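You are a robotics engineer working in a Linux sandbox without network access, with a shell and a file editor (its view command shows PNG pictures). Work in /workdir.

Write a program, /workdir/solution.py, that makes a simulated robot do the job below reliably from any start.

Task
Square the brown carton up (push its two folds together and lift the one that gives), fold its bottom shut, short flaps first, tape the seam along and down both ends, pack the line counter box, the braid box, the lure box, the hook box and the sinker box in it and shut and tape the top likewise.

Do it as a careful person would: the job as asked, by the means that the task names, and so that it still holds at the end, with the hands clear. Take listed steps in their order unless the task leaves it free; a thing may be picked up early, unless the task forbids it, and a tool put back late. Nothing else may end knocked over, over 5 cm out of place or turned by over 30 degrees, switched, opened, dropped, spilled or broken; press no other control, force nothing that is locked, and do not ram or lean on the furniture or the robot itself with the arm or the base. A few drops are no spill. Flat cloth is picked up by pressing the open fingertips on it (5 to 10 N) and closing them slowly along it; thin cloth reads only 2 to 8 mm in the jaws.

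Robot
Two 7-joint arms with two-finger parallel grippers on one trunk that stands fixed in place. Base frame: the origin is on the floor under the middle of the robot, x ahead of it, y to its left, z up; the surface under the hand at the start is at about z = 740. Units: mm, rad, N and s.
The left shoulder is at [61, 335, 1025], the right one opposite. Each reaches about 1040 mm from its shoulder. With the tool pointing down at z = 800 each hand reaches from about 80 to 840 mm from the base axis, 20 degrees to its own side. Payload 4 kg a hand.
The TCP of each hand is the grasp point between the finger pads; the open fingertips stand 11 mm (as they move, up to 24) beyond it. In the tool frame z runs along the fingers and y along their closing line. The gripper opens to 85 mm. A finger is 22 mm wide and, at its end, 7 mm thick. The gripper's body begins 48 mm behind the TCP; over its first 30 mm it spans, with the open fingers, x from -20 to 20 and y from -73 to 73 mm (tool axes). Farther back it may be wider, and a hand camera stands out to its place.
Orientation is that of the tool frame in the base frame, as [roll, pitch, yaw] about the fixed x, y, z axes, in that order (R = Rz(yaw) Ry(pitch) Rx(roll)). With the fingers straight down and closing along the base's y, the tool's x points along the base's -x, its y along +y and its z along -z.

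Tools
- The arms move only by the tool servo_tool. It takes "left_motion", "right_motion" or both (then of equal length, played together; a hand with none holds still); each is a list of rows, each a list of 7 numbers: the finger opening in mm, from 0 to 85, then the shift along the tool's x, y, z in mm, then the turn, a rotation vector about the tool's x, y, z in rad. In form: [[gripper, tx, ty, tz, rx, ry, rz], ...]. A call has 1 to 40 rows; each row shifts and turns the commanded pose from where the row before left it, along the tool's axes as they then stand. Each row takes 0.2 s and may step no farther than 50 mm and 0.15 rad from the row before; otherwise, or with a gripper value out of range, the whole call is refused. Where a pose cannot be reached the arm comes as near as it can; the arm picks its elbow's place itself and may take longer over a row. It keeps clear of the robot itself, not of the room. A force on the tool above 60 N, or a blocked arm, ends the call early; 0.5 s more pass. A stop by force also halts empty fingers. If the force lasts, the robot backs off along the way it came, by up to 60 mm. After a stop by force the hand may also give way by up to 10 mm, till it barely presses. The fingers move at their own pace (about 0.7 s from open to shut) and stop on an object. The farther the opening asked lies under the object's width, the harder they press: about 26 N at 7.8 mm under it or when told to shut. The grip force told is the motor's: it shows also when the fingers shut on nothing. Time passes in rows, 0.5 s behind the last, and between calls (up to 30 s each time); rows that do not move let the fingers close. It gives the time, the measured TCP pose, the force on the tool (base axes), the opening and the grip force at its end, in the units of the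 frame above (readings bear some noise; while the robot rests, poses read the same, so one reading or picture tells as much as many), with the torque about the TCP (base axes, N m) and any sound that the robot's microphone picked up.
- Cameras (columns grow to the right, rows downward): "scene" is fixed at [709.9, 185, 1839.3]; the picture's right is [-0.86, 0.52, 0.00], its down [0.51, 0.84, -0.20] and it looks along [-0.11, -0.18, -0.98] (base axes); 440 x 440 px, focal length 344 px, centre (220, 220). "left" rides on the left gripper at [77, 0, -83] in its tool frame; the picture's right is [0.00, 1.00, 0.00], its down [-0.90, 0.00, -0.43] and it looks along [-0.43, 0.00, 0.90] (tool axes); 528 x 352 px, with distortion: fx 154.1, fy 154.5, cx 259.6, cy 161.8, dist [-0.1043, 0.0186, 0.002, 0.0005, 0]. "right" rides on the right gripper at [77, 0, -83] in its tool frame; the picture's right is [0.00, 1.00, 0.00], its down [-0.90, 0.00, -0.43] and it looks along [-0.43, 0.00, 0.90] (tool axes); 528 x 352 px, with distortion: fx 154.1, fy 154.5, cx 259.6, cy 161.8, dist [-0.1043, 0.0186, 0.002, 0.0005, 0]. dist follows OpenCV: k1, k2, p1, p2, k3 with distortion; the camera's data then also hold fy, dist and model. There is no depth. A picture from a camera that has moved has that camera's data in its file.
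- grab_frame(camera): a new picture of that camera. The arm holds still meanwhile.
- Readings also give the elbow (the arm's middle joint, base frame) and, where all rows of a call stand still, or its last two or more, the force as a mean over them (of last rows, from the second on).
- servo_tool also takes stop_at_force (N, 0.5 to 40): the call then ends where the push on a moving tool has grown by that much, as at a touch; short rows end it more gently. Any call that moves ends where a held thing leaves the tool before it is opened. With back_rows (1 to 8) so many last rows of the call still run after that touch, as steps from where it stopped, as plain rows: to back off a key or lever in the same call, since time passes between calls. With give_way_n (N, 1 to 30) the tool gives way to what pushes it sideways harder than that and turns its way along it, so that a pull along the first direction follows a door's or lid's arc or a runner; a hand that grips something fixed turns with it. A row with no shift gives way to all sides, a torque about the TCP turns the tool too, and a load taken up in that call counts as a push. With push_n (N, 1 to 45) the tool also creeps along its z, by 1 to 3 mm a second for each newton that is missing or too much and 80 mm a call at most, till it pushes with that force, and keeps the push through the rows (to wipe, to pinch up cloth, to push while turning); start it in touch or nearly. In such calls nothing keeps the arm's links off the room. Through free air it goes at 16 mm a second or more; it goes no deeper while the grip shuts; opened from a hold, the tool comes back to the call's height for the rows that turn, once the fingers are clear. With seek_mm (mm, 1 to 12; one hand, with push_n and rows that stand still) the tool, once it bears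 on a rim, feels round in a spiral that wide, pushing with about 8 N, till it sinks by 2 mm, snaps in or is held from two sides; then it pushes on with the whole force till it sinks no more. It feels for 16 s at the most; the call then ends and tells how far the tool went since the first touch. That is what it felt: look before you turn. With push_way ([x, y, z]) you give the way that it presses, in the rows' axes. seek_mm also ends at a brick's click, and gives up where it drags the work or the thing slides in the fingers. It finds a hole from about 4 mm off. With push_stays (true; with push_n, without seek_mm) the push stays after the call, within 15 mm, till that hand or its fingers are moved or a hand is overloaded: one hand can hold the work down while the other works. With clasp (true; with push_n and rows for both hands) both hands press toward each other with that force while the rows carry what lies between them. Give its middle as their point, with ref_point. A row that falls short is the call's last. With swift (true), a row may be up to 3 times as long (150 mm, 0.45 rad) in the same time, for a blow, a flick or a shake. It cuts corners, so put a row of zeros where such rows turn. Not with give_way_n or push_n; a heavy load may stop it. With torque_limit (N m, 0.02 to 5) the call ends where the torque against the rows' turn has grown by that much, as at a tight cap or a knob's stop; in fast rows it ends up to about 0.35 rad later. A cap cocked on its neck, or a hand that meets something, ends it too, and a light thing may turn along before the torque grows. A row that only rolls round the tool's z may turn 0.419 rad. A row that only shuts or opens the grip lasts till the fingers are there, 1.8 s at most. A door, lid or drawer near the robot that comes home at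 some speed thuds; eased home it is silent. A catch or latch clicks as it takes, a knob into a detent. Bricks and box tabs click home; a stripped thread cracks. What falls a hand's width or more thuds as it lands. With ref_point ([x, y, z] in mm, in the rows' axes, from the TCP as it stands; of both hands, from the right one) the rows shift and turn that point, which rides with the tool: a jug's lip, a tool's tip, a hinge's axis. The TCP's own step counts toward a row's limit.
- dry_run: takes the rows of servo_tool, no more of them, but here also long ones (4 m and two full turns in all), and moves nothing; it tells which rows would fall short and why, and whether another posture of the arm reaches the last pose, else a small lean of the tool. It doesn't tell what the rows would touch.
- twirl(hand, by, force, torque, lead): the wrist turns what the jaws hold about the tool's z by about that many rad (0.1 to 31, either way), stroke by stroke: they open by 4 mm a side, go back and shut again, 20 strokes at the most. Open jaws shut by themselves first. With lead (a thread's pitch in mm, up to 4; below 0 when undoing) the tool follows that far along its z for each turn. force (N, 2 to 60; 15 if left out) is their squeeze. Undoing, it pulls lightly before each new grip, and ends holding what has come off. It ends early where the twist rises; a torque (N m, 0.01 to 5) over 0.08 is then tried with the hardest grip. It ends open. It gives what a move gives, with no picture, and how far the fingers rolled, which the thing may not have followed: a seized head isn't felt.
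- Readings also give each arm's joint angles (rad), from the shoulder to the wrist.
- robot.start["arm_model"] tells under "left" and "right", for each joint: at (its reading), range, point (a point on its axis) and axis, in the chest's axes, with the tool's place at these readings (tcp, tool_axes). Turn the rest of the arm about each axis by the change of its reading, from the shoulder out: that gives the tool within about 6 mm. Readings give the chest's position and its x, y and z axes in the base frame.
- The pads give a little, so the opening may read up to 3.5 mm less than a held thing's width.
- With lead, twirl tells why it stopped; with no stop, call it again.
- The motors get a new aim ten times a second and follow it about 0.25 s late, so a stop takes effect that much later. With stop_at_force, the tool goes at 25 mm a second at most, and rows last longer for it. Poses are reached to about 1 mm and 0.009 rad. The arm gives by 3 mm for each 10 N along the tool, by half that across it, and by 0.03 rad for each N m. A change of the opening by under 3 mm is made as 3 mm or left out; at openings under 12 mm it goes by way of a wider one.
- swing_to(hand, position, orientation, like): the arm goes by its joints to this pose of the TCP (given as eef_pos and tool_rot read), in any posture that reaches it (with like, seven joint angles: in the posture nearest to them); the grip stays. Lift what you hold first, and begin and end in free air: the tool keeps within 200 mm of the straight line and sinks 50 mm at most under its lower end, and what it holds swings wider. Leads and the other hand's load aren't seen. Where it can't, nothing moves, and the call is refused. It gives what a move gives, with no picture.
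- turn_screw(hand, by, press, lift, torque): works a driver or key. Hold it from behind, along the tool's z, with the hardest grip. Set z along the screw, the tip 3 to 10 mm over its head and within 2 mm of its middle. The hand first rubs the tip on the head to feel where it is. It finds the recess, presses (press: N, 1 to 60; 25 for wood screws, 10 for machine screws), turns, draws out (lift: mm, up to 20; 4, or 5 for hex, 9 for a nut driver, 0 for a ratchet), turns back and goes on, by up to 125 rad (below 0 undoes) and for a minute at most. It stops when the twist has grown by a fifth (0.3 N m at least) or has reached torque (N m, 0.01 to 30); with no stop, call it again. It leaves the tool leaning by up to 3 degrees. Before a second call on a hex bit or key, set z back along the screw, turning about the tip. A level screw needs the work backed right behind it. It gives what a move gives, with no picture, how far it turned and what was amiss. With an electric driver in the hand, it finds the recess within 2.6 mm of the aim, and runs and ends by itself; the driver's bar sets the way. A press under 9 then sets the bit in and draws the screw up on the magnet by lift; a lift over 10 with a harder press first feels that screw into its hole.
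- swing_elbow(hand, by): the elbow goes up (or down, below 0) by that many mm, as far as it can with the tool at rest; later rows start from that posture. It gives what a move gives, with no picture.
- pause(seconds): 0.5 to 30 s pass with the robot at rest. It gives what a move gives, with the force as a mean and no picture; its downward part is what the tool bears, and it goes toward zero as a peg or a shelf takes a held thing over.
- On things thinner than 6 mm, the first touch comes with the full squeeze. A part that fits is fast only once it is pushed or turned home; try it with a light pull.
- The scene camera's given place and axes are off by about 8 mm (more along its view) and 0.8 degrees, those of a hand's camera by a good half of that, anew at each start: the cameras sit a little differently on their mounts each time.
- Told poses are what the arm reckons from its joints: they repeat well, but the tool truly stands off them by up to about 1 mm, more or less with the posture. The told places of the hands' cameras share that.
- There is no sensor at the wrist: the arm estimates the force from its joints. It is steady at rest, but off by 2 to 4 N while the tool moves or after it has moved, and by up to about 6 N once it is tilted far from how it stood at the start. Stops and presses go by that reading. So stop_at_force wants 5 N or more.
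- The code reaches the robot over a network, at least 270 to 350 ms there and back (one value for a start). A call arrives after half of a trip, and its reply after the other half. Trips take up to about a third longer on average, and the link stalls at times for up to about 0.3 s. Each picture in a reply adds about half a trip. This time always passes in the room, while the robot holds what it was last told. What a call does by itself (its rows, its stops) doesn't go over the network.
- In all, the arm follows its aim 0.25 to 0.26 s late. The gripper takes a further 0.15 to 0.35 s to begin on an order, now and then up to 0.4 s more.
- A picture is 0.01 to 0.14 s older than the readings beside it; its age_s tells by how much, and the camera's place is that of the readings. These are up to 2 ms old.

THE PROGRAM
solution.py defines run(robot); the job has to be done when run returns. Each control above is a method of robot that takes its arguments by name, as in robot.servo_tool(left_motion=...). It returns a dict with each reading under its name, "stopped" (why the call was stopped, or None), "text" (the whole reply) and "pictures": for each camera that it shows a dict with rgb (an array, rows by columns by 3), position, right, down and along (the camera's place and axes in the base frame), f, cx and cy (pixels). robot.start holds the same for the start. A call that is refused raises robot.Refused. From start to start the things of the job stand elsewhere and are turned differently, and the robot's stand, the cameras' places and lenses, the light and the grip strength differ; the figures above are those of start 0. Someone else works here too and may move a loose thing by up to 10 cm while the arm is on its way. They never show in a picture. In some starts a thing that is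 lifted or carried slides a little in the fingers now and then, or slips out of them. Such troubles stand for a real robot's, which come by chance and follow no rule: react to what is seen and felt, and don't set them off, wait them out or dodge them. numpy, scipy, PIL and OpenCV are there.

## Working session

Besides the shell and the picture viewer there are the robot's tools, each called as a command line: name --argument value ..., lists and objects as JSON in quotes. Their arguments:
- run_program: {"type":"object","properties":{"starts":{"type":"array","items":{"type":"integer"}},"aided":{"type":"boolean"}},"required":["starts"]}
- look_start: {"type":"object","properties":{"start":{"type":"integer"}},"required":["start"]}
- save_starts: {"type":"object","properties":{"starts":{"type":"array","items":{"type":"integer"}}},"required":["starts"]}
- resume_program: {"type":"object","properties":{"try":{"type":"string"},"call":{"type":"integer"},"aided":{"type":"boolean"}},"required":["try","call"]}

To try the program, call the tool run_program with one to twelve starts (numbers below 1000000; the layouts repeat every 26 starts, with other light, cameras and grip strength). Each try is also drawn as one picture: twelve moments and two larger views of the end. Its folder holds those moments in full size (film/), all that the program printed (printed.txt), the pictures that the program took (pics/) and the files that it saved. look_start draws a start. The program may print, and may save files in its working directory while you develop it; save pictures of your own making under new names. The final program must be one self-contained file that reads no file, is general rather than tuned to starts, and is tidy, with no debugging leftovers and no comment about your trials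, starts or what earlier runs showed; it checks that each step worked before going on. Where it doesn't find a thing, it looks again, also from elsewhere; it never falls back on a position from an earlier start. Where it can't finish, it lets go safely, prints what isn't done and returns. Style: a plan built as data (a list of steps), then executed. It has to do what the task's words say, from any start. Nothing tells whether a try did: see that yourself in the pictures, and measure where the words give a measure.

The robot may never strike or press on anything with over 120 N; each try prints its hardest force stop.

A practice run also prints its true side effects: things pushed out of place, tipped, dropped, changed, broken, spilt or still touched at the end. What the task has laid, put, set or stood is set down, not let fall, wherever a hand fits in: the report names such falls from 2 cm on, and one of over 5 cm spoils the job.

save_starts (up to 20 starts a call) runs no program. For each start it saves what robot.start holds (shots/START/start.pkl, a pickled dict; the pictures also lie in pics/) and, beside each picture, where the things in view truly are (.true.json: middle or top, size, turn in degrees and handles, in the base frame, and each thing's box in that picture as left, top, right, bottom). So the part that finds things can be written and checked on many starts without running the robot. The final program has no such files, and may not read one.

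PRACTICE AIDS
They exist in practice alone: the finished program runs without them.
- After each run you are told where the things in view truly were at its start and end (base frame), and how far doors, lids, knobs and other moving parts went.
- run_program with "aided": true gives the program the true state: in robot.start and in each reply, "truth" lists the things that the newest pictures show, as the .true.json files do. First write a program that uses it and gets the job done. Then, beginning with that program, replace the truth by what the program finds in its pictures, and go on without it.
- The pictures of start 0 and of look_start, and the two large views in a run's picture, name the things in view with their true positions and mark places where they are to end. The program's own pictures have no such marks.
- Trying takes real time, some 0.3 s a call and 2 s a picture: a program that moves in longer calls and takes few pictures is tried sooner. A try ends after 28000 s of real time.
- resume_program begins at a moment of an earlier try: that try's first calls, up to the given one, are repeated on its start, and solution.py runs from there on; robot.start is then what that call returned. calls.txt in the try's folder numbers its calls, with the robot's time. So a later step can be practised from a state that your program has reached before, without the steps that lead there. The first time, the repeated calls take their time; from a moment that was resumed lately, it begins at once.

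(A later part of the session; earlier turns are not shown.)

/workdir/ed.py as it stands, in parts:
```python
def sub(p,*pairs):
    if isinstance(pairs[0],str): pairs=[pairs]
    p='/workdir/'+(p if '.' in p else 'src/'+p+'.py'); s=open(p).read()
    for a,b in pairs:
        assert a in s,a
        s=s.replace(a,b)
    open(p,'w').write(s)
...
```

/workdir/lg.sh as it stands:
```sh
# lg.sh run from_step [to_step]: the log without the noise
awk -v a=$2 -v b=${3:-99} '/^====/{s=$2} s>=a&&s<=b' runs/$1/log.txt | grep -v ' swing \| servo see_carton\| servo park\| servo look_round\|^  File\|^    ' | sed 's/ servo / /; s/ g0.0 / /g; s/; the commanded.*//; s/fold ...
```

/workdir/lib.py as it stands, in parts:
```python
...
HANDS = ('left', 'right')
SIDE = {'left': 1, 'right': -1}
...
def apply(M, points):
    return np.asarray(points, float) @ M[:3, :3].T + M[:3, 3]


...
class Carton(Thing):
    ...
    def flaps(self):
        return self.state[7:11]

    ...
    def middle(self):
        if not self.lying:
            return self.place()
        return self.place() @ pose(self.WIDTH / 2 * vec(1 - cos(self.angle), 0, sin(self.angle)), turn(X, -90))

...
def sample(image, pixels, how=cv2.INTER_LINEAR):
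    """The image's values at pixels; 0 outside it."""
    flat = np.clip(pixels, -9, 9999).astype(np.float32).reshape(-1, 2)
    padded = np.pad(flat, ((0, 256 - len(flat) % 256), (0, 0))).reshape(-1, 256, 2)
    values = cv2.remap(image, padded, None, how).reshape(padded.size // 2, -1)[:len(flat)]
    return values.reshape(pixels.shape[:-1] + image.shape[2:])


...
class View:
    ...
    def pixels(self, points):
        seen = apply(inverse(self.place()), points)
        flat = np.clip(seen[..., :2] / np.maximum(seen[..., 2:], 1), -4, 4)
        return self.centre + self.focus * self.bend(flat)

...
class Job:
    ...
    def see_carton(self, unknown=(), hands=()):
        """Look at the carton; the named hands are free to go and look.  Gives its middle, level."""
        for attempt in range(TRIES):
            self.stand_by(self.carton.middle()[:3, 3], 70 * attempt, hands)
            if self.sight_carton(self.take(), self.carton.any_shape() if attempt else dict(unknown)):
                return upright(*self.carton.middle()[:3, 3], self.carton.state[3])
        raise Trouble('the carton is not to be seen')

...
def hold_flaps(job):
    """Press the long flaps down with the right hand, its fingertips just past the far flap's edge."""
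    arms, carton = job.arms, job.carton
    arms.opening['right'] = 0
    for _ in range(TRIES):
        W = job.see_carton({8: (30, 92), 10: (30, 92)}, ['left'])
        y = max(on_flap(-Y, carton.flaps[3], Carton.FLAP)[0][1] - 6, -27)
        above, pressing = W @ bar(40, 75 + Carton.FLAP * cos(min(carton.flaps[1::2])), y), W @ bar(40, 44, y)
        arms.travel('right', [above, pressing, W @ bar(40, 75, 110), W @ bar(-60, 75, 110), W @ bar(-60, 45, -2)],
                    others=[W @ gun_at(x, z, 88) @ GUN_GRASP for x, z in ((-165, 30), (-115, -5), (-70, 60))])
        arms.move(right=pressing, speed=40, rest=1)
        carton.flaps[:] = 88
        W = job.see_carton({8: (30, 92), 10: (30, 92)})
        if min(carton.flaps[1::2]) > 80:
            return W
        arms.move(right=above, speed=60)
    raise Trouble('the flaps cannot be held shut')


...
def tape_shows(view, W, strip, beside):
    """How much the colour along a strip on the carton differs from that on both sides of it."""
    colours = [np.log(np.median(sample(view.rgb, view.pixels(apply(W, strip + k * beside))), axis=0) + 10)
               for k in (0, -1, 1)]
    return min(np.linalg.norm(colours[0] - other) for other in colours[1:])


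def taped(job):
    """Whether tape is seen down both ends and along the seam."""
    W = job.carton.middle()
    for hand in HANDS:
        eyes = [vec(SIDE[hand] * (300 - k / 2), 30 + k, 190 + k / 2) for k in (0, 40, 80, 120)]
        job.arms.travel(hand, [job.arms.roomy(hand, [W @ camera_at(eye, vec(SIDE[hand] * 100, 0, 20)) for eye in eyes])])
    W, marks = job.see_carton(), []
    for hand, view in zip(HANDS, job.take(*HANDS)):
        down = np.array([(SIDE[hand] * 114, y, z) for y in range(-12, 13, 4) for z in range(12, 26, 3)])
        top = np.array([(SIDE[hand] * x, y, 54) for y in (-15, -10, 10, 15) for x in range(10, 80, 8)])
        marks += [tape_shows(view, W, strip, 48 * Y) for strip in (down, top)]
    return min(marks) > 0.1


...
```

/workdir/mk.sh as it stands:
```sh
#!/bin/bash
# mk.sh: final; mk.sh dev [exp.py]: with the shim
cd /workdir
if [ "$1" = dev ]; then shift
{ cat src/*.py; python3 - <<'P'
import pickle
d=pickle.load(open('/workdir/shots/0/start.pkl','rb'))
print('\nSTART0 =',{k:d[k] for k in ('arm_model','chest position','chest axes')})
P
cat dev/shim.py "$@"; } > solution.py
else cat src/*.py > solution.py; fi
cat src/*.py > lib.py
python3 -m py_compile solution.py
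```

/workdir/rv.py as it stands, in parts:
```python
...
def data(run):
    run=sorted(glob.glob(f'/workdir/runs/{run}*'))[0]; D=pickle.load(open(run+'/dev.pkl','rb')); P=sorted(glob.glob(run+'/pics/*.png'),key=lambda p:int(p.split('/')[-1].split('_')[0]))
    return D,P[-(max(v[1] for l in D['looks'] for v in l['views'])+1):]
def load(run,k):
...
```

View /workdir/v.png

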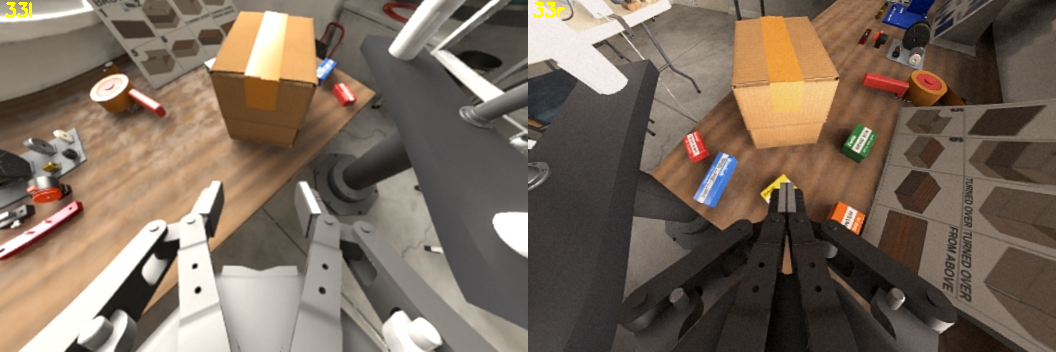

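```bash
cd /workdir && cat > t_tape.py <<'E'
import sys,glob
from rv import *
ims=[]
for run in sorted(glob.glob('runs/05*')):
    run=run[5:]
    try: D,P=data(run)
    except Exception as e: continue
    for k,l in enumerate(D['looks']):
        if l['step'] in (7,16) and l['kind']=='take' and [v[0] for v in l['views']]==['left','right']:
            try: job,V,l=load(run,k)
            except Exception as e: print(run,k,'ERR',e); continue
            W=job.carton.middle(); out=[]
            for hand,view in zip(HANDS,V):
                down = np.array([(SIDE[hand] * 114, y, z) for y in range(-12, 13, 4) for z in range(12, 26, 3)])
                top = np.array([(SIDE[hand] * x, y, 54) for y in (-15, -10, 10, 15) for x in range(10, 80, 8)])
                for strip in (down,top):
                    cs=[np.median(sample(view.rgb, view.pixels(apply(W, strip + j * 48*Y))), axis=0) for j in (0,-1,1)]
                    out.append('%.2f'%tape_shows(view,W,strip,48*Y)+' '+str((100*(np.log(cs[0]+10)-np.log((cs[1]+cs[2])/2+10))).round().astype(int)))
            print(run,k,' | '.join(out))
E
python t_tape.py
```

```text
050_start11 33 0.44 [ 21   7 -39] | 0.34 [12 22 28] | 0.30 [  5   4 -31] | 0.44 [ 16   5 -41]
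050_start11 108 0.40 [ 20   6 -36] | 0.33 [15 20 22] | 0.35 [  4   5 -37] | 0.40 [  6   4 -40]
050_start21 33 0.37 [ 22   9 -30] | 0.98 [17 47 86] | 0.14 [  1   4 -17] | 0.32 [ 14   5 -29]
050_start21 115 0.38 [ 20   8 -31] | 0.96 [17 47 86] | 0.29 [  3   4 -29] | 0.33 [ 13   5 -30]
050_start24 33 0.42 [ 22   8 -36] | 0.38 [ 18   7 -34] | 0.42 [ 15   3 -41] | 0.41 [ 17   6 -38]
050_start24 99 0.42 [ 20   6 -37] | 0.40 [ 17   6 -35] | 0.48 [ 18   5 -45] | 0.41 [ 16   5 -38]
050_start3 29 0.33 [ 22  11 -21] | 0.85 [ 8 36 78] | 0.16 [  1   5 -18] | 0.45 [ 16   5 -42]
051_start108 29 0.34 [ 23  10 -24] | 0.79 [13 38 70] | 0.19 [  2   4 -21] | 0.42 [ 16   5 -38]
051_start108 107 0.30 [ 19   6 -24] | 0.75 [10 35 67] | 0.26 [  8   5 -24] | 0.40 [ 14   4 -38]
051_start111 34 0.38 [ 23  10 -28] | 0.71 [ 1 29 65] | 0.33 [  7   4 -33] | 0.30 [  2   4 -29]
051_start111 110 0.34 [ 20   8 -26] | 0.56 [ 0 21 57] | 0.48 [ 14   4 -46] | 0.28 [  3   4 -29]
051_start112 31 0.36 [ 23  10 -26] | 0.69 [10 33 60] | 0.38 [ 11   4 -36] | 0.34 [ 13   5 -31]
051_start112 103 0.40 [ 20   7 -34] | 0.79 [19 42 69] | 0.47 [ 15   4 -45] | 0.33 [ 12   4 -32]
051_start113 29 0.37 [ 17   5 -32] | 0.95 [33 49 79] | 0.43 [ 16   5 -41] | 0.31 [ 18   7 -24]
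051_start113 101 0.41 [ 17   4 -37] | 0.97 [33 48 80] | 0.47 [ 15   3 -45] | 0.33 [ 17   6 -27]
051_start114 33 0.31 [ 21   9 -21] | 1.01 [24 52 86] | 0.30 [  4   4 -34] | 0.35 [ 18   7 -31]
051_start114 99 0.31 [ 21   8 -22] | 1.06 [28 56 90] | 0.46 [ 16   5 -46] | 0.37 [ 17   6 -33]
051_start142 31 0.36 [ 22  10 -26] | 0.89 [16 41 79] | 0.14 [  1   4 -16] | 0.34 [ 13   5 -31]
052_start108 29 0.34 [ 23  10 -23] | 0.77 [13 37 69] | 0.22 [  3   3 -24] | 0.43 [ 17   5 -39]
052_start108 91 0.02 [-1  0 -2] | 0.81 [-56 -57 -58] | 0.02 [2 1 1] | 0.09 [-25 -29 -31]
052_start108 102 0.32 [ 20   7 -24] | 0.78 [12 37 70] | 0.31 [  7   5 -30] | 0.40 [ 15   5 -37]
052_start110 33 0.34 [ 20   8 -25] | 0.87 [24 44 75] | 0.42 [ 16   4 -40] | 0.40 [ 17   5 -36]
052_start110 102 0.41 [ 20   6 -36] | 0.94 [29 49 79] | 0.48 [ 16   3 -45] | 0.39 [ 16   5 -36]
052_start117 33 0.43 [ 22   8 -36] | 0.68 [ 4 32 62] | 0.10 [ 1  5 -9] | 0.37 [ 13   5 -35]
052_start142 31 0.35 [ 22  10 -25] | 0.84 [12 38 76] | 0.14 [  1   5 -15] | 0.33 [ 13   5 -31]
052_start142 98 0.40 [ 20   7 -33] | 0.76 [ 7 33 71] | 0.27 [  7   5 -26] | 0.33 [ 11   4 -31]
```

```bash
cd /workdir && cat ed.py && python - <<'E'
from ed import *
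sub('70_shut','    return min(marks) > 0.1\n','    return min(marks) > 0.05\n')
sub('70_shut','''        W = job.see_carton({8: (30, 92), 10: (30, 92)})
        if min(carton.flaps[1::2]) > 80:''','''        W = job.see_carton({10: (30, 92)})
        if carton.flaps[3] > 80:''')
E
./mk.sh dev
```

```text
def sub(p,*pairs):
    if isinstance(pairs[0],str): pairs=[pairs]
    p='/workdir/'+(p if '.' in p else 'src/'+p+'.py'); s=open(p).read()
    for a,b in pairs:
        assert a in s,a
        s=s.replace(a,b)
    open(p,'w').write(s)
def cut(p,a,b,new):
    """replace from a up to (not including) b; b None = end"""
    p='/workdir/'+(p if '.' in p else 'src/'+p+'.py'); s=open(p).read(); i=s.index(a); j=len(s) if b is None else s.index(b,i)
    open(p,'w').write(s[:i]+new+s[j:])
```

run_program --starts '[105,118,119,121,122,123,124,126,127,129]' --aided true

```text
start 105: the program ran to its end; ended at 1237 s after 564 calls; force stops 0; side effects: none; picture: runs/053_start105/film.png
truly, at the start (base frame, mm): line counter box middle [602.0, -210.0, 760.0], turned -167.0 degrees; brown carton inside top [676.0, 161.0, 818.0], turned -149.0 degrees; braid box middle [501.0, -163.0, 758.0], turned 88.0 degrees; lure box middle [448.0, -89.0, 754.0], turned -140.0 degrees; hook box middle [378.0, -70.0, 752.0], turned -138.0 degrees; sinker box middle [344.0, 2.0, 754.0], turned -31.0 degrees; brown carton back bottom flap middle [525.0, 121.0, 751.0], turned to 0.0 degrees (shut 90.0, open 0.0); brown carton back top flap middle [617.0, -31.0, 751.0], turned to 0.0 degrees (shut 90.0, open 0.0); brown carton front bottom flap middle [653.0, 199.0, 742.0], turned to 0.0 degrees (shut 90.0, open 0.0); brown carton left bottom flap middle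 [685.0, 214.0, 748.0], turned to 0.0 degrees (shut 90.0, open 0.0); brown carton back wall middle [571.0, 45.0, 751.0], turned to 178.0 degrees (shut 90.0, open 0.0); brown carton left wall middle [729.0, 141.0, 748.0], turned to 2.0 degrees (shut 90.0, open 0.0)
truly, at the end (base frame, mm): brown carton middle [710.0, 104.0, 792.0], turned -87.0 degrees
truly, parts that move: brown carton back bottom flap turns from 90 (shut) to 0 (open) degrees: 0 at the start, -2.5 to 90.3 on the way, 90 at the end; brown carton back top flap turns from 90 (shut) to 0 (open) degrees: 0 at the start, -3.5 to 90.3 on the way, 90.2 at the end; brown carton front bottom flap turns from 90 (shut) to 0 (open) degrees: 0 at the start, 0 to 90.3 on the way, 90 at the end; brown carton left bottom flap turns from 90 (shut) to 0 (open) degrees: 0 at the start, 0 to 133.1 on the way, 89.7 at the end; brown carton back wall turns from 90 (shut) to 0 (open) degrees: 178 at the start, 45 to 178 on the way, 92.1 at the end; brown carton left wall turns from 90 (shut) to 0 (open) degrees: 2 at the start, 2 to 135 on the way, 87.9 at the end; brown carton left top flap turns from 90 (shut) to 0 (open) degrees: 0 at the start, 0 to 128.1 on the way, 90 at the end; brown carton front top flap turns from 90 (shut) to 0 (open) degrees: 0 at the start, 0 to 90.3 on the way, 90.3 at the end
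done 18

start 118: the program ran to its end; ended at 1270 s after 570 calls; force stops 0; side effects: none; picture: runs/053_start118/film.png
truly, at the start (base frame, mm): line counter box middle [555.0, -229.0, 760.0], turned -145.0 degrees; brown carton inside top [669.0, 204.0, 818.0], turned -137.0 degrees; braid box middle [681.0, -118.0, 758.0], turned 84.0 degrees; lure box middle [352.0, -39.0, 754.0], turned -10.0 degrees; hook box middle [414.0, 124.0, 752.0], turned -145.0 degrees; sinker box middle [473.0, -170.0, 754.0], turned 142.0 degrees; brown carton front bottom flap middle [639.0, 237.0, 742.0], turned to 0.0 degrees (shut 90.0, open 0.0); brown carton left bottom flap middle [667.0, 258.0, 748.0], turned to 0.0 degrees (shut 90.0, open 0.0); brown carton back bottom flap middle [529.0, 135.0, 751.0], turned to 0.0 degrees (shut 90.0, open 0.0); brown carton left wall middle [725.0, 195.0, 748.0], turned to 2.0 degrees (shut 90.0, open 0.0); brown carton back wall middle [589.0, 70.0, 751.0], turned to 178.0 degrees (shut 90.0, open 0.0); brown carton back top flap middle [650.0, 5.0, 751.0], turned to 0.0 degrees (shut 90.0, open 0.0); brown carton left top flap middle [783.0, 133.0, 748.0], turned to 0.0 degrees (shut 90.0, open 0.0); brown carton front top flap middle [760.0, 106.0, 742.0], turned to 0.0 degrees (shut 90.0, open 0.0)
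truly, at the end (base frame, mm): brown carton middle [689.0, 127.0, 792.0], turned -82.0 degrees; brown carton left wall middle [598.0, 225.0, 792.0], turned to 87.6 degrees (shut 90.0, open 0.0); brown carton left top flap middle [605.0, 187.0, 839.0], turned to 90.0 degrees (shut 90.0, open 0.0)
truly, parts that move: brown carton front bottom flap turns from 90 (shut) to 0 (open) degrees: 0 at the start, 0 to 90.3 on the way, 90 at the end; brown carton left bottom flap turns from 90 (shut) to 0 (open) degrees: 0 at the start, 0 to 132.5 on the way, 89.7 at the end; brown carton back bottom flap turns from 90 (shut) to 0 (open) degrees: 0 at the start, -2.5 to 90.3 on the way, 90 at the end; brown carton left wall turns from 90 (shut) to 0 (open) degrees: 2 at the start, 2 to 135 on the way, 87.6 at the end; brown carton back wall turns from 90 (shut) to 0 (open) degrees: 178 at the start, 45 to 178 on the way, 92.4 at the end; brown carton back top flap turns from 90 (shut) to 0 (open) degrees: 0 at the start, -3.7 to 90.6 on the way, 90.1 at the end; brown carton left top flap turns from 90 (shut) to 0 (open) degrees: 0 at the start, 0 to 128.7 on the way, 90 at the end; brown carton front top flap turns from 90 (shut) to 0 (open) degrees: 0 at the start, -0.1 to 90.3 on the way, 90.3 at the end
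done 18

start 119: the program ran to its end; ended at 1309 s after 603 calls; force stops 0; side effects: none; picture: runs/053_start119/film.png
truly, at the start (base frame, mm): line counter box middle [652.0, -215.0, 760.0], turned 23.0 degrees; brown carton inside top [690.0, 159.0, 818.0], turned -135.0 degrees; braid box middle [532.0, -186.0, 758.0], turned -137.0 degrees; lure box middle [477.0, -131.0, 754.0], turned -134.0 degrees; hook box middle [429.0, -83.0, 752.0], turned -137.0 degrees; sinker box middle [366.0, -54.0, 754.0], turned 133.0 degrees; brown carton back bottom flap middle [552.0, 84.0, 751.0], turned to 0.0 degrees (shut 90.0, open 0.0); brown carton front bottom flap middle [658.0, 190.0, 742.0], turned to 0.0 degrees (shut 90.0, open 0.0); brown carton left bottom flap middle [686.0, 212.0, 748.0], turned to 0.0 degrees (shut 90.0, open 0.0); brown carton back wall middle [615.0, 21.0, 751.0], turned to 178.0 degrees (shut 90.0, open 0.0); brown carton back top flap middle [678.0, -42.0, 751.0], turned to 0.0 degrees (shut 90.0, open 0.0); brown carton left wall middle [746.0, 152.0, 748.0], turned to 2.0 degrees (shut 90.0, open 0.0)
truly, at the end (base frame, mm): brown carton middle [713.0, 88.0, 792.0], turned -87.0 degrees
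truly, parts that move: brown carton back bottom flap turns from 90 (shut) to 0 (open) degrees: 0 at the start, -2.6 to 90.3 on the way, 90 at the end; brown carton front bottom flap turns from 90 (shut) to 0 (open) degrees: 0 at the start, 0 to 90.3 on the way, 90 at the end; brown carton left bottom flap turns from 90 (shut) to 0 (open) degrees: 0 at the start, 0 to 132.7 on the way, 89.7 at the end; brown carton back wall turns from 90 (shut) to 0 (open) degrees: 178 at the start, 45 to 178 on the way, 92.4 at the end; brown carton back top flap turns from 90 (shut) to 0 (open) degrees: 0 at the start, -4.4 to 90.6 on the way, 90.3 at the end; brown carton left wall turns from 90 (shut) to 0 (open) degrees: 2 at the start, 2 to 135 on the way, 87.6 at the end; brown carton left top flap turns from 90 (shut) to 0 (open) degrees: 0 at the start, 0 to 126.2 on the way, 90 at the end; brown carton front top flap turns from 90 (shut) to 0 (open) degrees: 0 at the start, 0 to 90.3 on the way, 90.3 at the end
done 18

start 121: the program ran to its end; ended at 1326 s after 616 calls; force stops 0; side effects: none; picture: runs/053_start121/film.png
truly, at the start (base frame, mm): line counter box middle [660.0, -130.0, 760.0], turned -68.0 degrees; brown carton inside top [626.0, 246.0, 818.0], turned -116.0 degrees; braid box middle [514.0, -137.0, 758.0], turned 130.0 degrees; lure box middle [387.0, -42.0, 754.0], turned 151.0 degrees; hook box middle [493.0, -30.0, 752.0], turned 138.0 degrees; sinker box middle [395.0, 85.0, 754.0], turned 168.0 degrees; brown carton left bottom flap middle [605.0, 295.0, 748.0], turned to 0.0 degrees (shut 90.0, open 0.0); brown carton front bottom flap middle [586.0, 266.0, 742.0], turned to 0.0 degrees (shut 90.0, open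 0.0); brown carton left wall middle [682.0, 258.0, 748.0], turned to 2.0 degrees (shut 90.0, open 0.0); brown carton back bottom flap middle [521.0, 131.0, 751.0], turned to 0.0 degrees (shut 90.0, open 0.0); brown carton back wall middle [601.0, 92.0, 751.0], turned to 178.0 degrees (shut 90.0, open 0.0); brown carton left top flap middle [758.0, 221.0, 748.0], turned to 0.0 degrees (shut 90.0, open 0.0); brown carton front top flap middle [746.0, 188.0, 742.0], turned to 0.0 degrees (shut 90.0, open 0.0); brown carton back top flap middle [681.0, 53.0, 751.0], turned to 0.0 degrees (shut 90.0, open 0.0)
truly, at the end (base frame, mm): brown carton middle [720.0, 145.0, 792.0], turned -78.0 degrees; brown carton left wall middle [622.0, 236.0, 792.0], turned to 87.6 degrees (shut 90.0, open 0.0); brown carton left top flap middle [631.0, 199.0, 839.0], turned to 90.0 degrees (shut 90.0, open 0.0)
truly, parts that move: brown carton left bottom flap turns from 90 (shut) to 0 (open) degrees: 0 at the start, 0 to 133.8 on the way, 89.7 at the end; brown carton front bottom flap turns from 90 (shut) to 0 (open) degrees: 0 at the start, 0 to 90.3 on the way, 90 at the end; brown carton left wall turns from 90 (shut) to 0 (open) degrees: 2 at the start, 2 to 135 on the way, 87.6 at the end; brown carton back bottom flap turns from 90 (shut) to 0 (open) degrees: 0 at the start, -2.7 to 90.3 on the way, 90 at the end; brown carton back wall turns from 90 (shut) to 0 (open) degrees: 178 at the start, 45 to 178 on the way, 92.4 at the end; brown carton left top flap turns from 90 (shut) to 0 (open) degrees: 0 at the start, 0 to 125.8 on the way, 90 at the end; brown carton front top flap turns from 90 (shut) to 0 (open) degrees: 0 at the start, 0 to 90.3 on the way, 90.3 at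 the end; brown carton back top flap turns from 90 (shut) to 0 (open) degrees: 0 at the start, -3.6 to 90.6 on the way, 90.2 at the end
done 18

start 122: the program ran to its end; ended at 1198 s after 561 calls; force stops 0; side effects: none; picture: runs/053_start122/film.png
truly, at the start (base frame, mm): line counter box middle [676.0, -83.0, 760.0], turned 82.0 degrees; brown carton inside top [671.0, 277.0, 818.0], turned -129.0 degrees; braid box middle [456.0, 10.0, 758.0], turned 26.0 degrees; lure box middle [404.0, -90.0, 754.0], turned -63.0 degrees; hook box middle [319.0, -10.0, 752.0], turned 134.0 degrees; sinker box middle [537.0, -132.0, 754.0], turned -103.0 degrees; brown carton back top flap middle [682.0, 77.0, 751.0], turned to 0.0 degrees (shut 90.0, open 0.0); brown carton back wall middle [612.0, 133.0, 751.0], turned to 178.0 degrees (shut 90.0, open 0.0); brown carton back bottom flap middle [543.0, 188.0, 751.0], turned to 0.0 degrees (shut 90.0, open 0.0); brown carton front bottom flap middle [637.0, 305.0, 742.0], turned to 0.0 degrees (shut 90.0, open 0.0); brown carton left bottom flap middle [662.0, 330.0, 748.0], turned to 0.0 degrees (shut 90.0, open 0.0); carton leaflet middle [893.0, -207.0, 825.0], turned -138.0 degrees; brown carton left wall middle [728.0, 277.0, 748.0], turned to 2.0 degrees (shut 90.0, open 0.0); brown carton front top flap middle [775.0, 194.0, 742.0], turned to 0.0 degrees (shut 90.0, open 0.0)
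truly, at the end (base frame, mm): brown carton middle [703.0, 163.0, 792.0], turned -78.0 degrees; brown carton left wall middle [605.0, 253.0, 792.0], turned to 87.5 degrees (shut 90.0, open 0.0); brown carton left top flap middle [615.0, 216.0, 839.0], turned to 90.0 degrees (shut 90.0, open 0.0)
truly, parts that move: brown carton back top flap turns from 90 (shut) to 0 (open) degrees: 0 at the start, -2.4 to 90.6 on the way, 90.2 at the end; brown carton back wall turns from 90 (shut) to 0 (open) degrees: 178 at the start, 45 to 178 on the way, 92.5 at the end; brown carton back bottom flap turns from 90 (shut) to 0 (open) degrees: 0 at the start, -2.3 to 90.3 on the way, 90 at the end; brown carton front bottom flap turns from 90 (shut) to 0 (open) degrees: 0 at the start, 0 to 90.4 on the way, 90 at the end; brown carton left bottom flap turns from 90 (shut) to 0 (open) degrees: 0 at the start, 0 to 132.3 on the way, 89.7 at the end; brown carton left wall turns from 90 (shut) to 0 (open) degrees: 2 at the start, 2 to 135 on the way, 87.5 at the end; brown carton front top flap turns from 90 (shut) to 0 (open) degrees: 0 at the start, -0.2 to 90.3 on the way, 90.3 at the end; brown carton left top flap turns from 90 (shut) to 0 (open) degrees: 0 at the start, 0 to 131.6 on the way, 90 at the end
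done 18

start 123: the program ran to its end; ended at 1225 s after 564 calls; force stops 0; side effects: none; picture: runs/053_start123/film.png
truly, at the start (base frame, mm): line counter box middle [583.0, -300.0, 760.0], turned -161.0 degrees; brown carton inside top [690.0, 159.0, 818.0], turned -135.0 degrees; braid box middle [500.0, -209.0, 758.0], turned 63.0 degrees; lure box middle [477.0, -131.0, 754.0], turned -134.0 degrees; hook box middle [429.0, -83.0, 752.0], turned -137.0 degrees; sinker box middle [385.0, 4.0, 754.0], turned -123.0 degrees; brown carton back bottom flap middle [552.0, 84.0, 751.0], turned to 0.0 degrees (shut 90.0, open 0.0); brown carton front bottom flap middle [658.0, 190.0, 742.0], turned to 0.0 degrees (shut 90.0, open 0.0); brown carton left bottom flap middle [686.0, 212.0, 748.0], turned to 0.0 degrees (shut 90.0, open 0.0); brown carton back wall middle [615.0, 21.0, 751.0], turned to 178.0 degrees (shut 90.0, open 0.0); brown carton left wall middle [746.0, 152.0, 748.0], turned to 2.0 degrees (shut 90.0, open 0.0); brown carton back top flap middle [678.0, -42.0, 751.0], turned to 0.0 degrees (shut 90.0, open 0.0); brown carton front top flap middle [784.0, 64.0, 742.0], turned to 0.0 degrees (shut 90.0, open 0.0); brown carton left top flap middle [806.0, 92.0, 748.0], turned to 0.0 degrees (shut 90.0, open 0.0)
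truly, at the end (base frame, mm): brown carton middle [711.0, 98.0, 792.0], turned -88.0 degrees
truly, parts that move: brown carton back bottom flap turns from 90 (shut) to 0 (open) degrees: 0 at the start, -2.6 to 90.3 on the way, 90 at the end; brown carton front bottom flap turns from 90 (shut) to 0 (open) degrees: 0 at the start, 0 to 90.3 on the way, 90 at the end; brown carton left bottom flap turns from 90 (shut) to 0 (open) degrees: 0 at the start, 0 to 133.2 on the way, 89.7 at the end; brown carton back wall turns from 90 (shut) to 0 (open) degrees: 178 at the start, 45 to 178 on the way, 92.4 at the end; brown carton left wall turns from 90 (shut) to 0 (open) degrees: 2 at the start, 2 to 135 on the way, 87.6 at the end; brown carton back top flap turns from 90 (shut) to 0 (open) degrees: 0 at the start, -4.6 to 90.6 on the way, 90.2 at the end; brown carton front top flap turns from 90 (shut) to 0 (open) degrees: 0 at the start, -0.1 to 90.3 on the way, 90.3 at the end; brown carton left top flap turns from 90 (shut) to 0 (open) degrees: 0 at the start, 0 to 131 on the way, 90 at the end
done 18

start 124: the program ran to its end; ended at 1153 s after 534 calls; force stops 0; side effects: none; picture: runs/053_start124/film.png
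truly, at the start (base frame, mm): line counter box middle [509.0, -200.0, 760.0], turned -169.0 degrees; brown carton inside top [631.0, 177.0, 818.0], turned -128.0 degrees; braid box middle [463.0, -115.0, 758.0], turned -142.0 degrees; lure box middle [400.0, -64.0, 754.0], turned -141.0 degrees; hook box middle [308.0, -52.0, 752.0], turned -41.0 degrees; sinker box middle [326.0, 43.0, 754.0], turned -110.0 degrees; brown carton left bottom flap middle [621.0, 229.0, 748.0], turned to 0.0 degrees (shut 90.0, open 0.0); brown carton front bottom flap middle [596.0, 204.0, 742.0], turned to 0.0 degrees (shut 90.0, open 0.0); brown carton back top flap middle [646.0, -23.0, 751.0], turned to 0.0 degrees (shut 90.0, open 0.0); brown carton back wall middle [575.0, 31.0, 751.0], turned to 178.0 degrees (shut 90.0, open 0.0); brown carton back bottom flap middle [505.0, 85.0, 751.0], turned to 0.0 degrees (shut 90.0, open 0.0); brown carton left wall middle [688.0, 178.0, 748.0], turned to 2.0 degrees (shut 90.0, open 0.0); carton leaflet middle [787.0, -250.0, 825.0], turned -142.0 degrees; brown carton front top flap middle [737.0, 96.0, 742.0], turned to 0.0 degrees (shut 90.0, open 0.0); brown carton left top flap middle [755.0, 126.0, 748.0], turned to 0.0 degrees (shut 90.0, open 0.0)
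truly, at the end (base frame, mm): brown carton middle [678.0, 98.0, 792.0], turned -88.0 degrees; brown carton left wall middle [597.0, 204.0, 792.0], turned to 87.6 degrees (shut 90.0, open 0.0)
truly, parts that move: brown carton left bottom flap turns from 90 (shut) to 0 (open) degrees: 0 at the start, 0 to 133.8 on the way, 89.7 at the end; brown carton front bottom flap turns from 90 (shut) to 0 (open) degrees: 0 at the start, 0 to 90.3 on the way, 90 at the end; brown carton back top flap turns from 90 (shut) to 0 (open) degrees: 0 at the start, -4.7 to 90.3 on the way, 89.5 at the end; brown carton back wall turns from 90 (shut) to 0 (open) degrees: 178 at the start, 45 to 178 on the way, 92.4 at the end; brown carton back bottom flap turns from 90 (shut) to 0 (open) degrees: 0 at the start, -2.5 to 90.3 on the way, 90 at the end; brown carton left wall turns from 90 (shut) to 0 (open) degrees: 2 at the start, 2 to 135 on the way, 87.6 at the end; brown carton front top flap turns from 90 (shut) to 0 (open) degrees: 0 at the start, -0.3 to 90.3 on the way, 89.9 at the end; brown carton left top flap turns from 90 (shut) to 0 (open) degrees: 0 at the start, 0 to 127.2 on the way, 89.7 at the end
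done 18

start 126: the program ran to its end; ended at 1193 s after 546 calls; force stops 0; side effects: none; picture: runs/053_start126/film.png
truly, at the start (base frame, mm): line counter box middle [597.0, -157.0, 760.0], turned 7.0 degrees; brown carton inside top [687.0, 236.0, 818.0], turned -152.0 degrees; braid box middle [462.0, -132.0, 758.0], turned -17.0 degrees; lure box middle [442.0, -25.0, 754.0], turned -134.0 degrees; hook box middle [391.0, 9.0, 752.0], turned -125.0 degrees; sinker box middle [375.0, 111.0, 754.0], turned 88.0 degrees; brown carton back bottom flap middle [534.0, 205.0, 751.0], turned to 0.0 degrees (shut 90.0, open 0.0); brown carton back wall middle [576.0, 126.0, 751.0], turned to 178.0 degrees (shut 90.0, open 0.0); brown carton front bottom flap middle [667.0, 275.0, 742.0], turned to 0.0 degrees (shut 90.0, open 0.0); brown carton back top flap middle [618.0, 48.0, 751.0], turned to 0.0 degrees (shut 90.0, open 0.0); brown carton left bottom flap middle [699.0, 288.0, 748.0], turned to 0.0 degrees (shut 90.0, open 0.0); brown carton left wall middle [739.0, 213.0, 748.0], turned to 2.0 degrees (shut 90.0, open 0.0)
truly, at the end (base frame, mm): brown carton middle [708.0, 102.0, 792.0], turned -87.0 degrees
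truly, parts that move: brown carton back bottom flap turns from 90 (shut) to 0 (open) degrees: 0 at the start, -2.5 to 90.3 on the way, 90 at the end; brown carton back wall turns from 90 (shut) to 0 (open) degrees: 178 at the start, 45 to 178 on the way, 92.4 at the end; brown carton front bottom flap turns from 90 (shut) to 0 (open) degrees: 0 at the start, 0 to 90.4 on the way, 90 at the end; brown carton back top flap turns from 90 (shut) to 0 (open) degrees: 0 at the start, -4.7 to 90.3 on the way, 90.2 at the end; brown carton left bottom flap turns from 90 (shut) to 0 (open) degrees: 0 at the start, 0 to 132.3 on the way, 89.7 at the end; brown carton left wall turns from 90 (shut) to 0 (open) degrees: 2 at the start, 2 to 135 on the way, 87.6 at the end; brown carton front top flap turns from 90 (shut) to 0 (open) degrees: 0 at the start, -0.2 to 90.3 on the way, 90.3 at the end; brown carton left top flap turns from 90 (shut) to 0 (open) degrees: 0 at the start, 0 to 128.7 on the way, 90 at the end
done 18

start 127: the program ran to its end; ended at 1273 s after 601 calls; force stops 0; side effects: none; picture: runs/053_start127/film.png
truly, at the start (base frame, mm): line counter box middle [520.0, -219.0, 760.0], turned -72.0 degrees; brown carton inside top [556.0, 258.0, 818.0], turned -126.0 degrees; braid box middle [432.0, -148.0, 758.0], turned -115.0 degrees; lure box middle [482.0, -59.0, 754.0], turned -25.0 degrees; hook box middle [340.0, -43.0, 752.0], turned -119.0 degrees; sinker box middle [332.0, 56.0, 754.0], turned 35.0 degrees; brown carton left bottom flap middle [544.0, 310.0, 748.0], turned to 0.0 degrees (shut 90.0, open 0.0); brown carton front bottom flap middle [520.0, 284.0, 742.0], turned to 0.0 degrees (shut 90.0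, open 0.0); brown carton back top flap middle [574.0, 58.0, 751.0], turned to 0.0 degrees (shut 90.0, open 0.0); brown carton back wall middle [503.0, 111.0, 751.0], turned to 178.0 degrees (shut 90.0, open 0.0); brown carton back bottom flap middle [431.0, 163.0, 751.0], turned to 0.0 degrees (shut 90.0, open 0.0); brown carton left wall middle [613.0, 259.0, 748.0], turned to 2.0 degrees (shut 90.0, open 0.0); brown carton left top flap middle [681.0, 209.0, 748.0], turned to 0.0 degrees (shut 90.0, open 0.0); brown carton front top flap middle [663.0, 179.0, 742.0], turned to 0.0 degrees (shut 90.0, open 0.0)
truly, at the end (base frame, mm): brown carton middle [719.0, 125.0, 792.0], turned -83.0 degrees
truly, parts that move: brown carton left bottom flap turns from 90 (shut) to 0 (open) degrees: 0 at the start, 0 to 132.7 on the way, 89.7 at the end; brown carton front bottom flap turns from 90 (shut) to 0 (open) degrees: 0 at the start, 0 to 90.3 on the way, 90 at the end; brown carton back top flap turns from 90 (shut) to 0 (open) degrees: 0 at the start, -4.4 to 90.6 on the way, 90.2 at the end; brown carton back wall turns from 90 (shut) to 0 (open) degrees: 178 at the start, 45 to 178 on the way, 92.3 at the end; brown carton back bottom flap turns from 90 (shut) to 0 (open) degrees: 0 at the start, -2.7 to 90.3 on the way, 90 at the end; brown carton left wall turns from 90 (shut) to 0 (open) degrees: 2 at the start, 2 to 135 on the way, 87.7 at the end; brown carton left top flap turns from 90 (shut) to 0 (open) degrees: 0 at the start, 0 to 127.4 on the way, 90 at the end; brown carton front top flap turns from 90 (shut) to 0 (open) degrees: 0 at the start, 0 to 90.3 on the way, 90.3 at the end
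done 18

start 129: the program ran to its end; ended at 1197 s after 581 calls; force stops 0; side effects: none; picture: runs/053_start129/film.png
truly, at the start (base frame, mm): line counter box middle [631.0, -112.0, 760.0], turned -153.0 degrees; brown carton inside top [721.0, 295.0, 818.0], turned -129.0 degrees; braid box middle [532.0, 3.0, 758.0], turned -109.0 degrees; lure box middle [461.0, -86.0, 754.0], turned -58.0 degrees; hook box middle [371.0, 14.0, 752.0], turned -32.0 degrees; sinker box middle [424.0, 75.0, 754.0], turned -163.0 degrees; brown carton back bottom flap middle [591.0, 207.0, 751.0], turned to 0.0 degrees (shut 90.0, open 0.0); brown carton front bottom flap middle [687.0, 323.0, 742.0], turned to 0.0 degrees (shut 90.0, open 0.0); brown carton left bottom flap middle [712.0, 348.0, 748.0], turned to 0.0 degrees (shut 90.0, open 0.0); brown carton back wall middle [660.0, 151.0, 751.0], turned to 178.0 degrees (shut 90.0, open 0.0); brown carton left wall middle [777.0, 294.0, 748.0], turned to 2.0 degrees (shut 90.0, open 0.0); brown carton back top flap middle [728.0, 94.0, 751.0], turned to 0.0 degrees (shut 90.0, open 0.0); brown carton front top flap middle [824.0, 210.0, 742.0], turned to 0.0 degrees (shut 90.0, open 0.0); brown carton left top flap middle [843.0, 240.0, 748.0], turned to 0.0 degrees (shut 90.0, open 0.0)
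truly, at the end (base frame, mm): brown carton middle [731.0, 143.0, 792.0], turned -77.0 degrees; line counter box middle [715.0, 89.0, 767.0], turned -77.0 degrees; brown carton inside top [656.0, 125.0, 748.0], turned -77.0 degrees; braid box middle [694.0, 181.0, 765.0], turned -77.0 degrees; lure box middle [648.0, 82.0, 761.0], turned -77.0 degrees; hook box middle [620.0, 176.0, 759.0], turned -78.0 degrees; sinker box middle [440.0, 65.0, 770.0], turned -7.0 degrees; brown carton left top flap middle [632.0, 231.0, 877.0], turned to -0.0 degrees (shut 90.0, open 0.0); brown carton right top flap middle [683.0, 13.0, 877.0], turned to -0.0 degrees (shut 90.0, open 0.0); brown carton left wall middle [632.0, 231.0, 792.0], turned to 87.5 degrees (shut 90.0, open 0.0); brown carton back top flap middle [582.0, 102.0, 881.0], turned to -1.3 degrees (shut 90.0, open 0.0); brown carton right wall middle [682.0, 13.0, 792.0], turned to 87.5 degrees (shut 90.0, open 0.0); brown carton back wall middle [583.0, 102.0, 792.0], turned to 92.5 degrees (shut 90.0, open 0.0); brown carton left bottom flap middle [642.0, 195.0, 746.0], turned to 89.9 degrees (shut 90.0, open 0.0); brown carton front top flap middle [731.0, 143.0, 881.0], turned to 0.8 degrees (shut 90.0, open 0.0); brown carton right bottom flap middle [672.0, 50.0, 746.0], turned to 89.9 degrees (shut 90.0, open 0.0)
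truly, parts that move: brown carton back bottom flap turns from 90 (shut) to 0 (open) degrees: 0 at the start, -2.8 to 90.3 on the way, 90.2 at the end; brown carton front bottom flap turns from 90 (shut) to 0 (open) degrees: 0 at the start, 0 to 90.3 on the way, 90.2 at the end; brown carton left bottom flap turns from 90 (shut) to 0 (open) degrees: 0 at the start, 0 to 134.1 on the way, 89.9 at the end; brown carton back wall turns from 90 (shut) to 0 (open) degrees: 178 at the start, 45 to 178 on the way, 92.5 at the end; brown carton left wall turns from 90 (shut) to 0 (open) degrees: 2 at the start, 2 to 135 on the way, 87.5 at the end; brown carton back top flap turns from 90 (shut) to 0 (open) degrees: 0 at the start, -4.5 to 4 on the way, -1.3 at the end; brown carton front top flap turns from 90 (shut) to 0 (open) degrees: 0 at the start, 0 to 4 on the way, 0.8 at the end; brown carton left top flap turns from 90 (shut) to 0 (open) degrees: 0 at the start, 0 to 0 on the way, -0 at the end
Could not pack the sinker box: the sinker box is not to be seen.
Could not pack the sinker box: the sinker box is not to be seen.
Could not pack the sinker box: the sinker box is not to be seen.
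FAILED step 13 Trouble('not done')
```

```bash
cd /workdir && bash lg.sh 053_start129 13 | cut -c1-200 | head -50; python an.py 053 | grep -v "^8| SEE carton\|overbend.*left the tool\|SEE tape gun\|pop_open" | cut -c1-200 | head -70
```

```text
==== 13 pack the sinker box
  SEE carton #81  1s a0.47  658 123 103 | 93 -1 -1 -2 1 err [ 1.  -0.9 -0. ] | 0 -1 1 -2 1 tilt 0 
  SEE sinker box #82 FAIL 1s a13 15 [ 424.2   74.6   17.5] err [-12.2  13.9 -16.   24.5  90. ]
475 1016s see L 296 372 972 F 0 -1 -0 g44.9  
477 1018s see R 371 -426 1151 F -1 -0 -2 g59.3  
479 1021s see R 371 -425 1282 F -1 -1 -2 g59.3  
  SEE sinker box #83 FAIL 1s a12 18 [ 424.2   74.6   17.5] err [-12.2  13.9 -16.   24.5  90. ]
484 1028s see L 296 373 1101 F 0 -0 -0 g45.1  
486 1030s see L 296 374 1232 F -0 -1 -0 g45.1  
  SEE sinker box #84 FAIL 1s a19 15 [ 424.2   74.6   17.5] err [-12.2  13.9 -16.   24.5  90. ]
  SEE sinker box #85 FAIL 1s a18 15 [ 424.2   74.6   17.5] err [-12.2  13.9 -16.   24.5  90. ]
  TROUBLE Trouble('the sinker box is not to be seen') ['f', 'pack', 'see']
493 1049s withdraw L 274 425 1288 F 1 -0 -0 g45.1  
496 1056s withdraw R 344 -486 1325 F 0 -1 -1 g59.3  
  SEE carton #86  7s a0.53  658 124 103 | 93 2 -2 -2 2 err [ 2.  -1.   0.3] | 0 2 -1 -2 1 tilt 0 
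  SEE carton #87  1s a0.53  658 124 103 | 93 2 -3 -2 2 err [ 1.8 -1.   0.3] | 0 2 -1 -2 1 tilt 0 
  SEE sinker box #88 FAIL 1s a21 24 [ 424.2   74.6   17.5] err [-12.2  13.9 -16.   24.5  90. ]
513 1081s see L 296 373 971 F 0 -2 -0 g44.9  
515 1084s see R 530 -174 1140 F -2 1 -1 g59.3  
517 1087s see R 529 -174 1270 F -0 1 -2 g59.3  
  SEE sinker box #89 FAIL 1s a18 28 [ 424.2   74.6   17.5] err [-12.2  13.9 -16.   24.5  90. ]
522 1094s see L 297 373 1101 F 1 -0 -0 g45.1  
524 1096s see L 296 374 1231 F 0 -2 -0 g45.1  
  SEE sinker box #90 FAIL 1s a21 25 [ 424.2   74.6   17.5] err [-12.2  13.9 -16.   24.5  90. ]
  SEE sinker box #91 FAIL 1s a19 26 [ 424.2   74.6   17.5] err [-12.2  13.9 -16.   24.5  90. ]
  TROUBLE Trouble('the sinker box is not to be seen') ['f', 'pack', 'see']
531 1114s withdraw L 274 425 1288 F 1 -1 -0 g45.1  
534 1122s withdraw R 507 -225 1327 F -0 -0 -1 g59.3  
  SEE carton #92  7s a0.53  658 125 103 | 92 2 -2 -1 2 err [ 2.3 -1.4  0.3] | -0 2 -1 -1 1 tilt 0 
  SEE carton #93  1s a0.54  658 125 103 | 92 2 -2 -1 2 err [ 2.1 -1.2  0.3] | -0 2 -1 -1 1 tilt 0 
  SEE sinker box #94 FAIL 1s a22 24 [ 424.2   74.6   17.5] err [-12.2  13.9 -16.   24.5  90. ]
551 1148s see L 295 374 972 F 0 0 0 g45.1  
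553 1150s see R 529 -173 1140 F -0 -0 -3 g59.3  
555 1153s see R 528 -173 1270 F -1 1 -2 g59.3  
  SEE sinker box #95 FAIL 1s a18 27 [ 424.2   74.6   17.5] err [-12.2  13.9 -16.   24.5  90. ]
560 1160s see L 296 374 1102 F -0 -1 0 g44.9  
562 1163s see L 296 374 1232 F 0 -0 1 g44.9  
  SEE sinker box #96 FAIL 1s a22 25 [ 424.2   74.6   17.5] err [-12.2  13.9 -16.   24.5  90. ]
  SEE sinker box #97 FAIL 1s a21 26 [ 424.2   74.6   17.5] err [-12.2  13.9 -16.   24.5  90. ]
  TROUBLE Trouble('the sinker box is not to be seen') ['f', 'pack', 'see']
569 1181s withdraw L 274 426 1288 F -1 0 0 g44.9  
572 1187s withdraw R 507 -225 1327 F -1 1 -4 g59.3  
  SEE carton #98  8s a0.54  658 125 103 | 92 3 -3 -2 2 err [ 2.3 -1.   0.1] | -0 3 -1 -2 1 tilt 0 
Traceback (most recent call last):
<run_path>.Trouble: not done

## 053_start105 done 18
  secs 0:45 1:55 2:0 3:113 4:47 5:56 6:105 7:133 8:60 9:89 10:72 11:74 12:55 13:43 14:50 15:99 16:128 17:0 18:13 refused {}
## 053_start118 done 18
  secs 0:43 1:55 2:0 3:115 4:52 5:56 6:108 7:130 8:59 9:90 10:87 11:54 12:64 13:55 14:52 15:97 16:139 17:0 18:14 refused {}
12| 395 872s take_box L 415 120 784 F 2 0 5 g55.2  STOP 8 row 8 (left hand): force
15| 497 1060s fold_long_flaps R 600 45 869 F -5 -1 17
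15| 499 1097s pause fold_long_flaps L 630 117 870 F 4 1 8 R 600 45 869 F -4 -1 17
15| 500 1113s pause fold_long_flaps L 630 117 870 F 4 1 8 R 601 45 869 F -4 -1 17
## 053_start119 done 18
  secs 0:44 1:54 2:21 3:145 4:46 5:57 6:112 7:131 8:58 9:109 10:92 11:56 12:55 13:42 14:50 15:96 16:127 17:0 18:13 refused {4: 1}
3| SEE carton #15  2s a0.46  606 -30 59 | 89 0 0 0 0 err [ 9.7 -0.8 -0. ] | -4 0 0 0 0 tilt 0 BAD
15| 532 1111s fold_long_flaps R 616 15 868 F -7 -3 18
15| 534 1149s pause fold_long_flaps L 651 84 872 F 3 1 5 R 616 15 868 F -6 -3 18
15| 535 1165s pause fold_long_flaps L 651 84 871 F 3 1 4 R 616 15 868 F -6 -3 19
## 053_start121 done 18
  secs 0:42 1:55 2:24 3:109 4:51 5:56 6:112 7:129 8:59 9:88 10:72 11:56 12:56 13:42 14:51 15:98 16:213 17:0 18:13 refused {}
7| 182 476s hold_flaps R 654 137 935 F 4 4 18
10| SEE inside #57 braid box True 55 59 at 53 -51 -26 -1 err [ 6.2 -0.8  0.6 -0.2  0. ]
14| SEE carton #83  1s a0.55  646 124 103 | 93 -11 -0 -1 0 err [ 0.6 -0.5  0.1] | 0 -11 1 -1 -1 tilt 0 BAD
15| 495 1043s fold_long_flaps R 639 56 868 F -8 -1 18
15| 497 1081s pause fold_long_flaps L 662 130 872 F 2 3 4 R 640 57 868 F -7 -0 18
15| 498 1096s pause fold_long_flaps L 662 130 872 F 2 3 4 R 640 57 868 F -7 -0 17
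16| 522 1146s take_gun L 882 218 907 F 2 1 -2  STOP 23 row 21 (left hand): the held thing left the tool; heard: thud
## 053_start122 done 18
  secs 0:41 1:53 2:21 3:109 4:45 5:55 6:105 7:128 8:61 9:81 10:81 11:52 12:44 13:41 14:50 15:95 16:124 17:0 18:12 refused {}
11| SEE carton #58  1s a0.45  627 138 102 | 92 -4 1 9 3 err [-3.3  2.4 -0.2] | -1 -4 2 9 2 tilt 0 BAD
11| SEE carton #62  1s a0.39  628 138 104 | 91 2 1 8 3 err [-4.3  2.   1.9] | -2 2 2 8 3 tilt 0
12| SEE hook box #67  0s a54 48 [320.  -10.2 128.7] err [-0.8 -0.7  0.  -5.3  0. ]
14| SEE carton #82  1s a0.48  628 138 102 | 92 2 -1 6 3 err [-4.1  1.7 -0.1] | -0 2 0 6 2 tilt 0
## 053_start123 done 18
  secs 0:42 1:55 2:21 3:110 4:44 5:56 6:110 7:131 8:60 9:89 10:71 11:54 12:46 13:41 14:61 15:97 16:125 17:0 18:12 refused {4: 1}
## 053_start124 done 18
  secs 0:41 1:0 2:0 3:136 4:47 5:55 6:107 7:127 8:58 9:87 10:80 11:51 12:45 13:40 14:50 15:95 16:122 17:0 18:11 refused {}
## 053_start126 done 18
  secs 0:44 1:57 2:0 3:115 4:46 5:55 6:105 7:131 8:63 9:93 10:70 11:43 12:43 13:41 14:52 15:97 16:124 17:0 18:14 refused {}
## 053_start127 done 18
  secs 0:43 1:52 2:19 3:110 4:50 5:55 6:110 7:133 8:60 9:89 10:124 11:49 12:44 13:54 14:50 15:96 16:123 17:0 18:12 refused {}
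7| SEE held #30 tape gun None 50 3 None
10| 334 754s take_box L 432 -148 869 F 0 0 -1 g47.9  STOP 5 row 5 (left hand): the held thing left the tool;
## 053_start129 FAILED step 13 Trouble('not done')
  secs 0:53 1:59 2:32 3:113 4:47 5:56 6:116 7:191 8:66 9:89 10:83 11:54 12:45 13:192 refused {}
7| 195 528s take_gun L 908 223 880 F 0 -1 0  STOP 23 row 18 (left hand): the held thing left the tool;
7| SEE held #37 tape gun None 42 23 None
10| SEE inside #64 braid box True 51 55 at 49 -58 -27 -1 err [ 0.6 -7.3 -0.  -1.2  0. ]
13| SEE sinker box #82 FAIL 1s a13 15 [ 424.2   74.6   17.5] err [-12.2  13.9 -16.   24.5  90. ]
13| SEE sinker box #83 FAIL 1s a12 18 [ 424.2   74.6   17.5] err [-12.2  13.9 -16.   24.5  90. ]
...
13| SEE sinker box #95 FAIL 1s a18 27 [ 424.2   74.6   17.5] err [-12.2  13.9 -16.   24.5  90. ]
13| SEE sinker box #96 FAIL 1s a22 25 [ 424.2   74.6   17.5] err [-12.2  13.9 -16.   24.5  90. ]
13| SEE sinker box #97 FAIL 1s a21 26 [ 424.2   74.6   17.5] err [-12.2  13.9 -16.   24.5  90. ]
```

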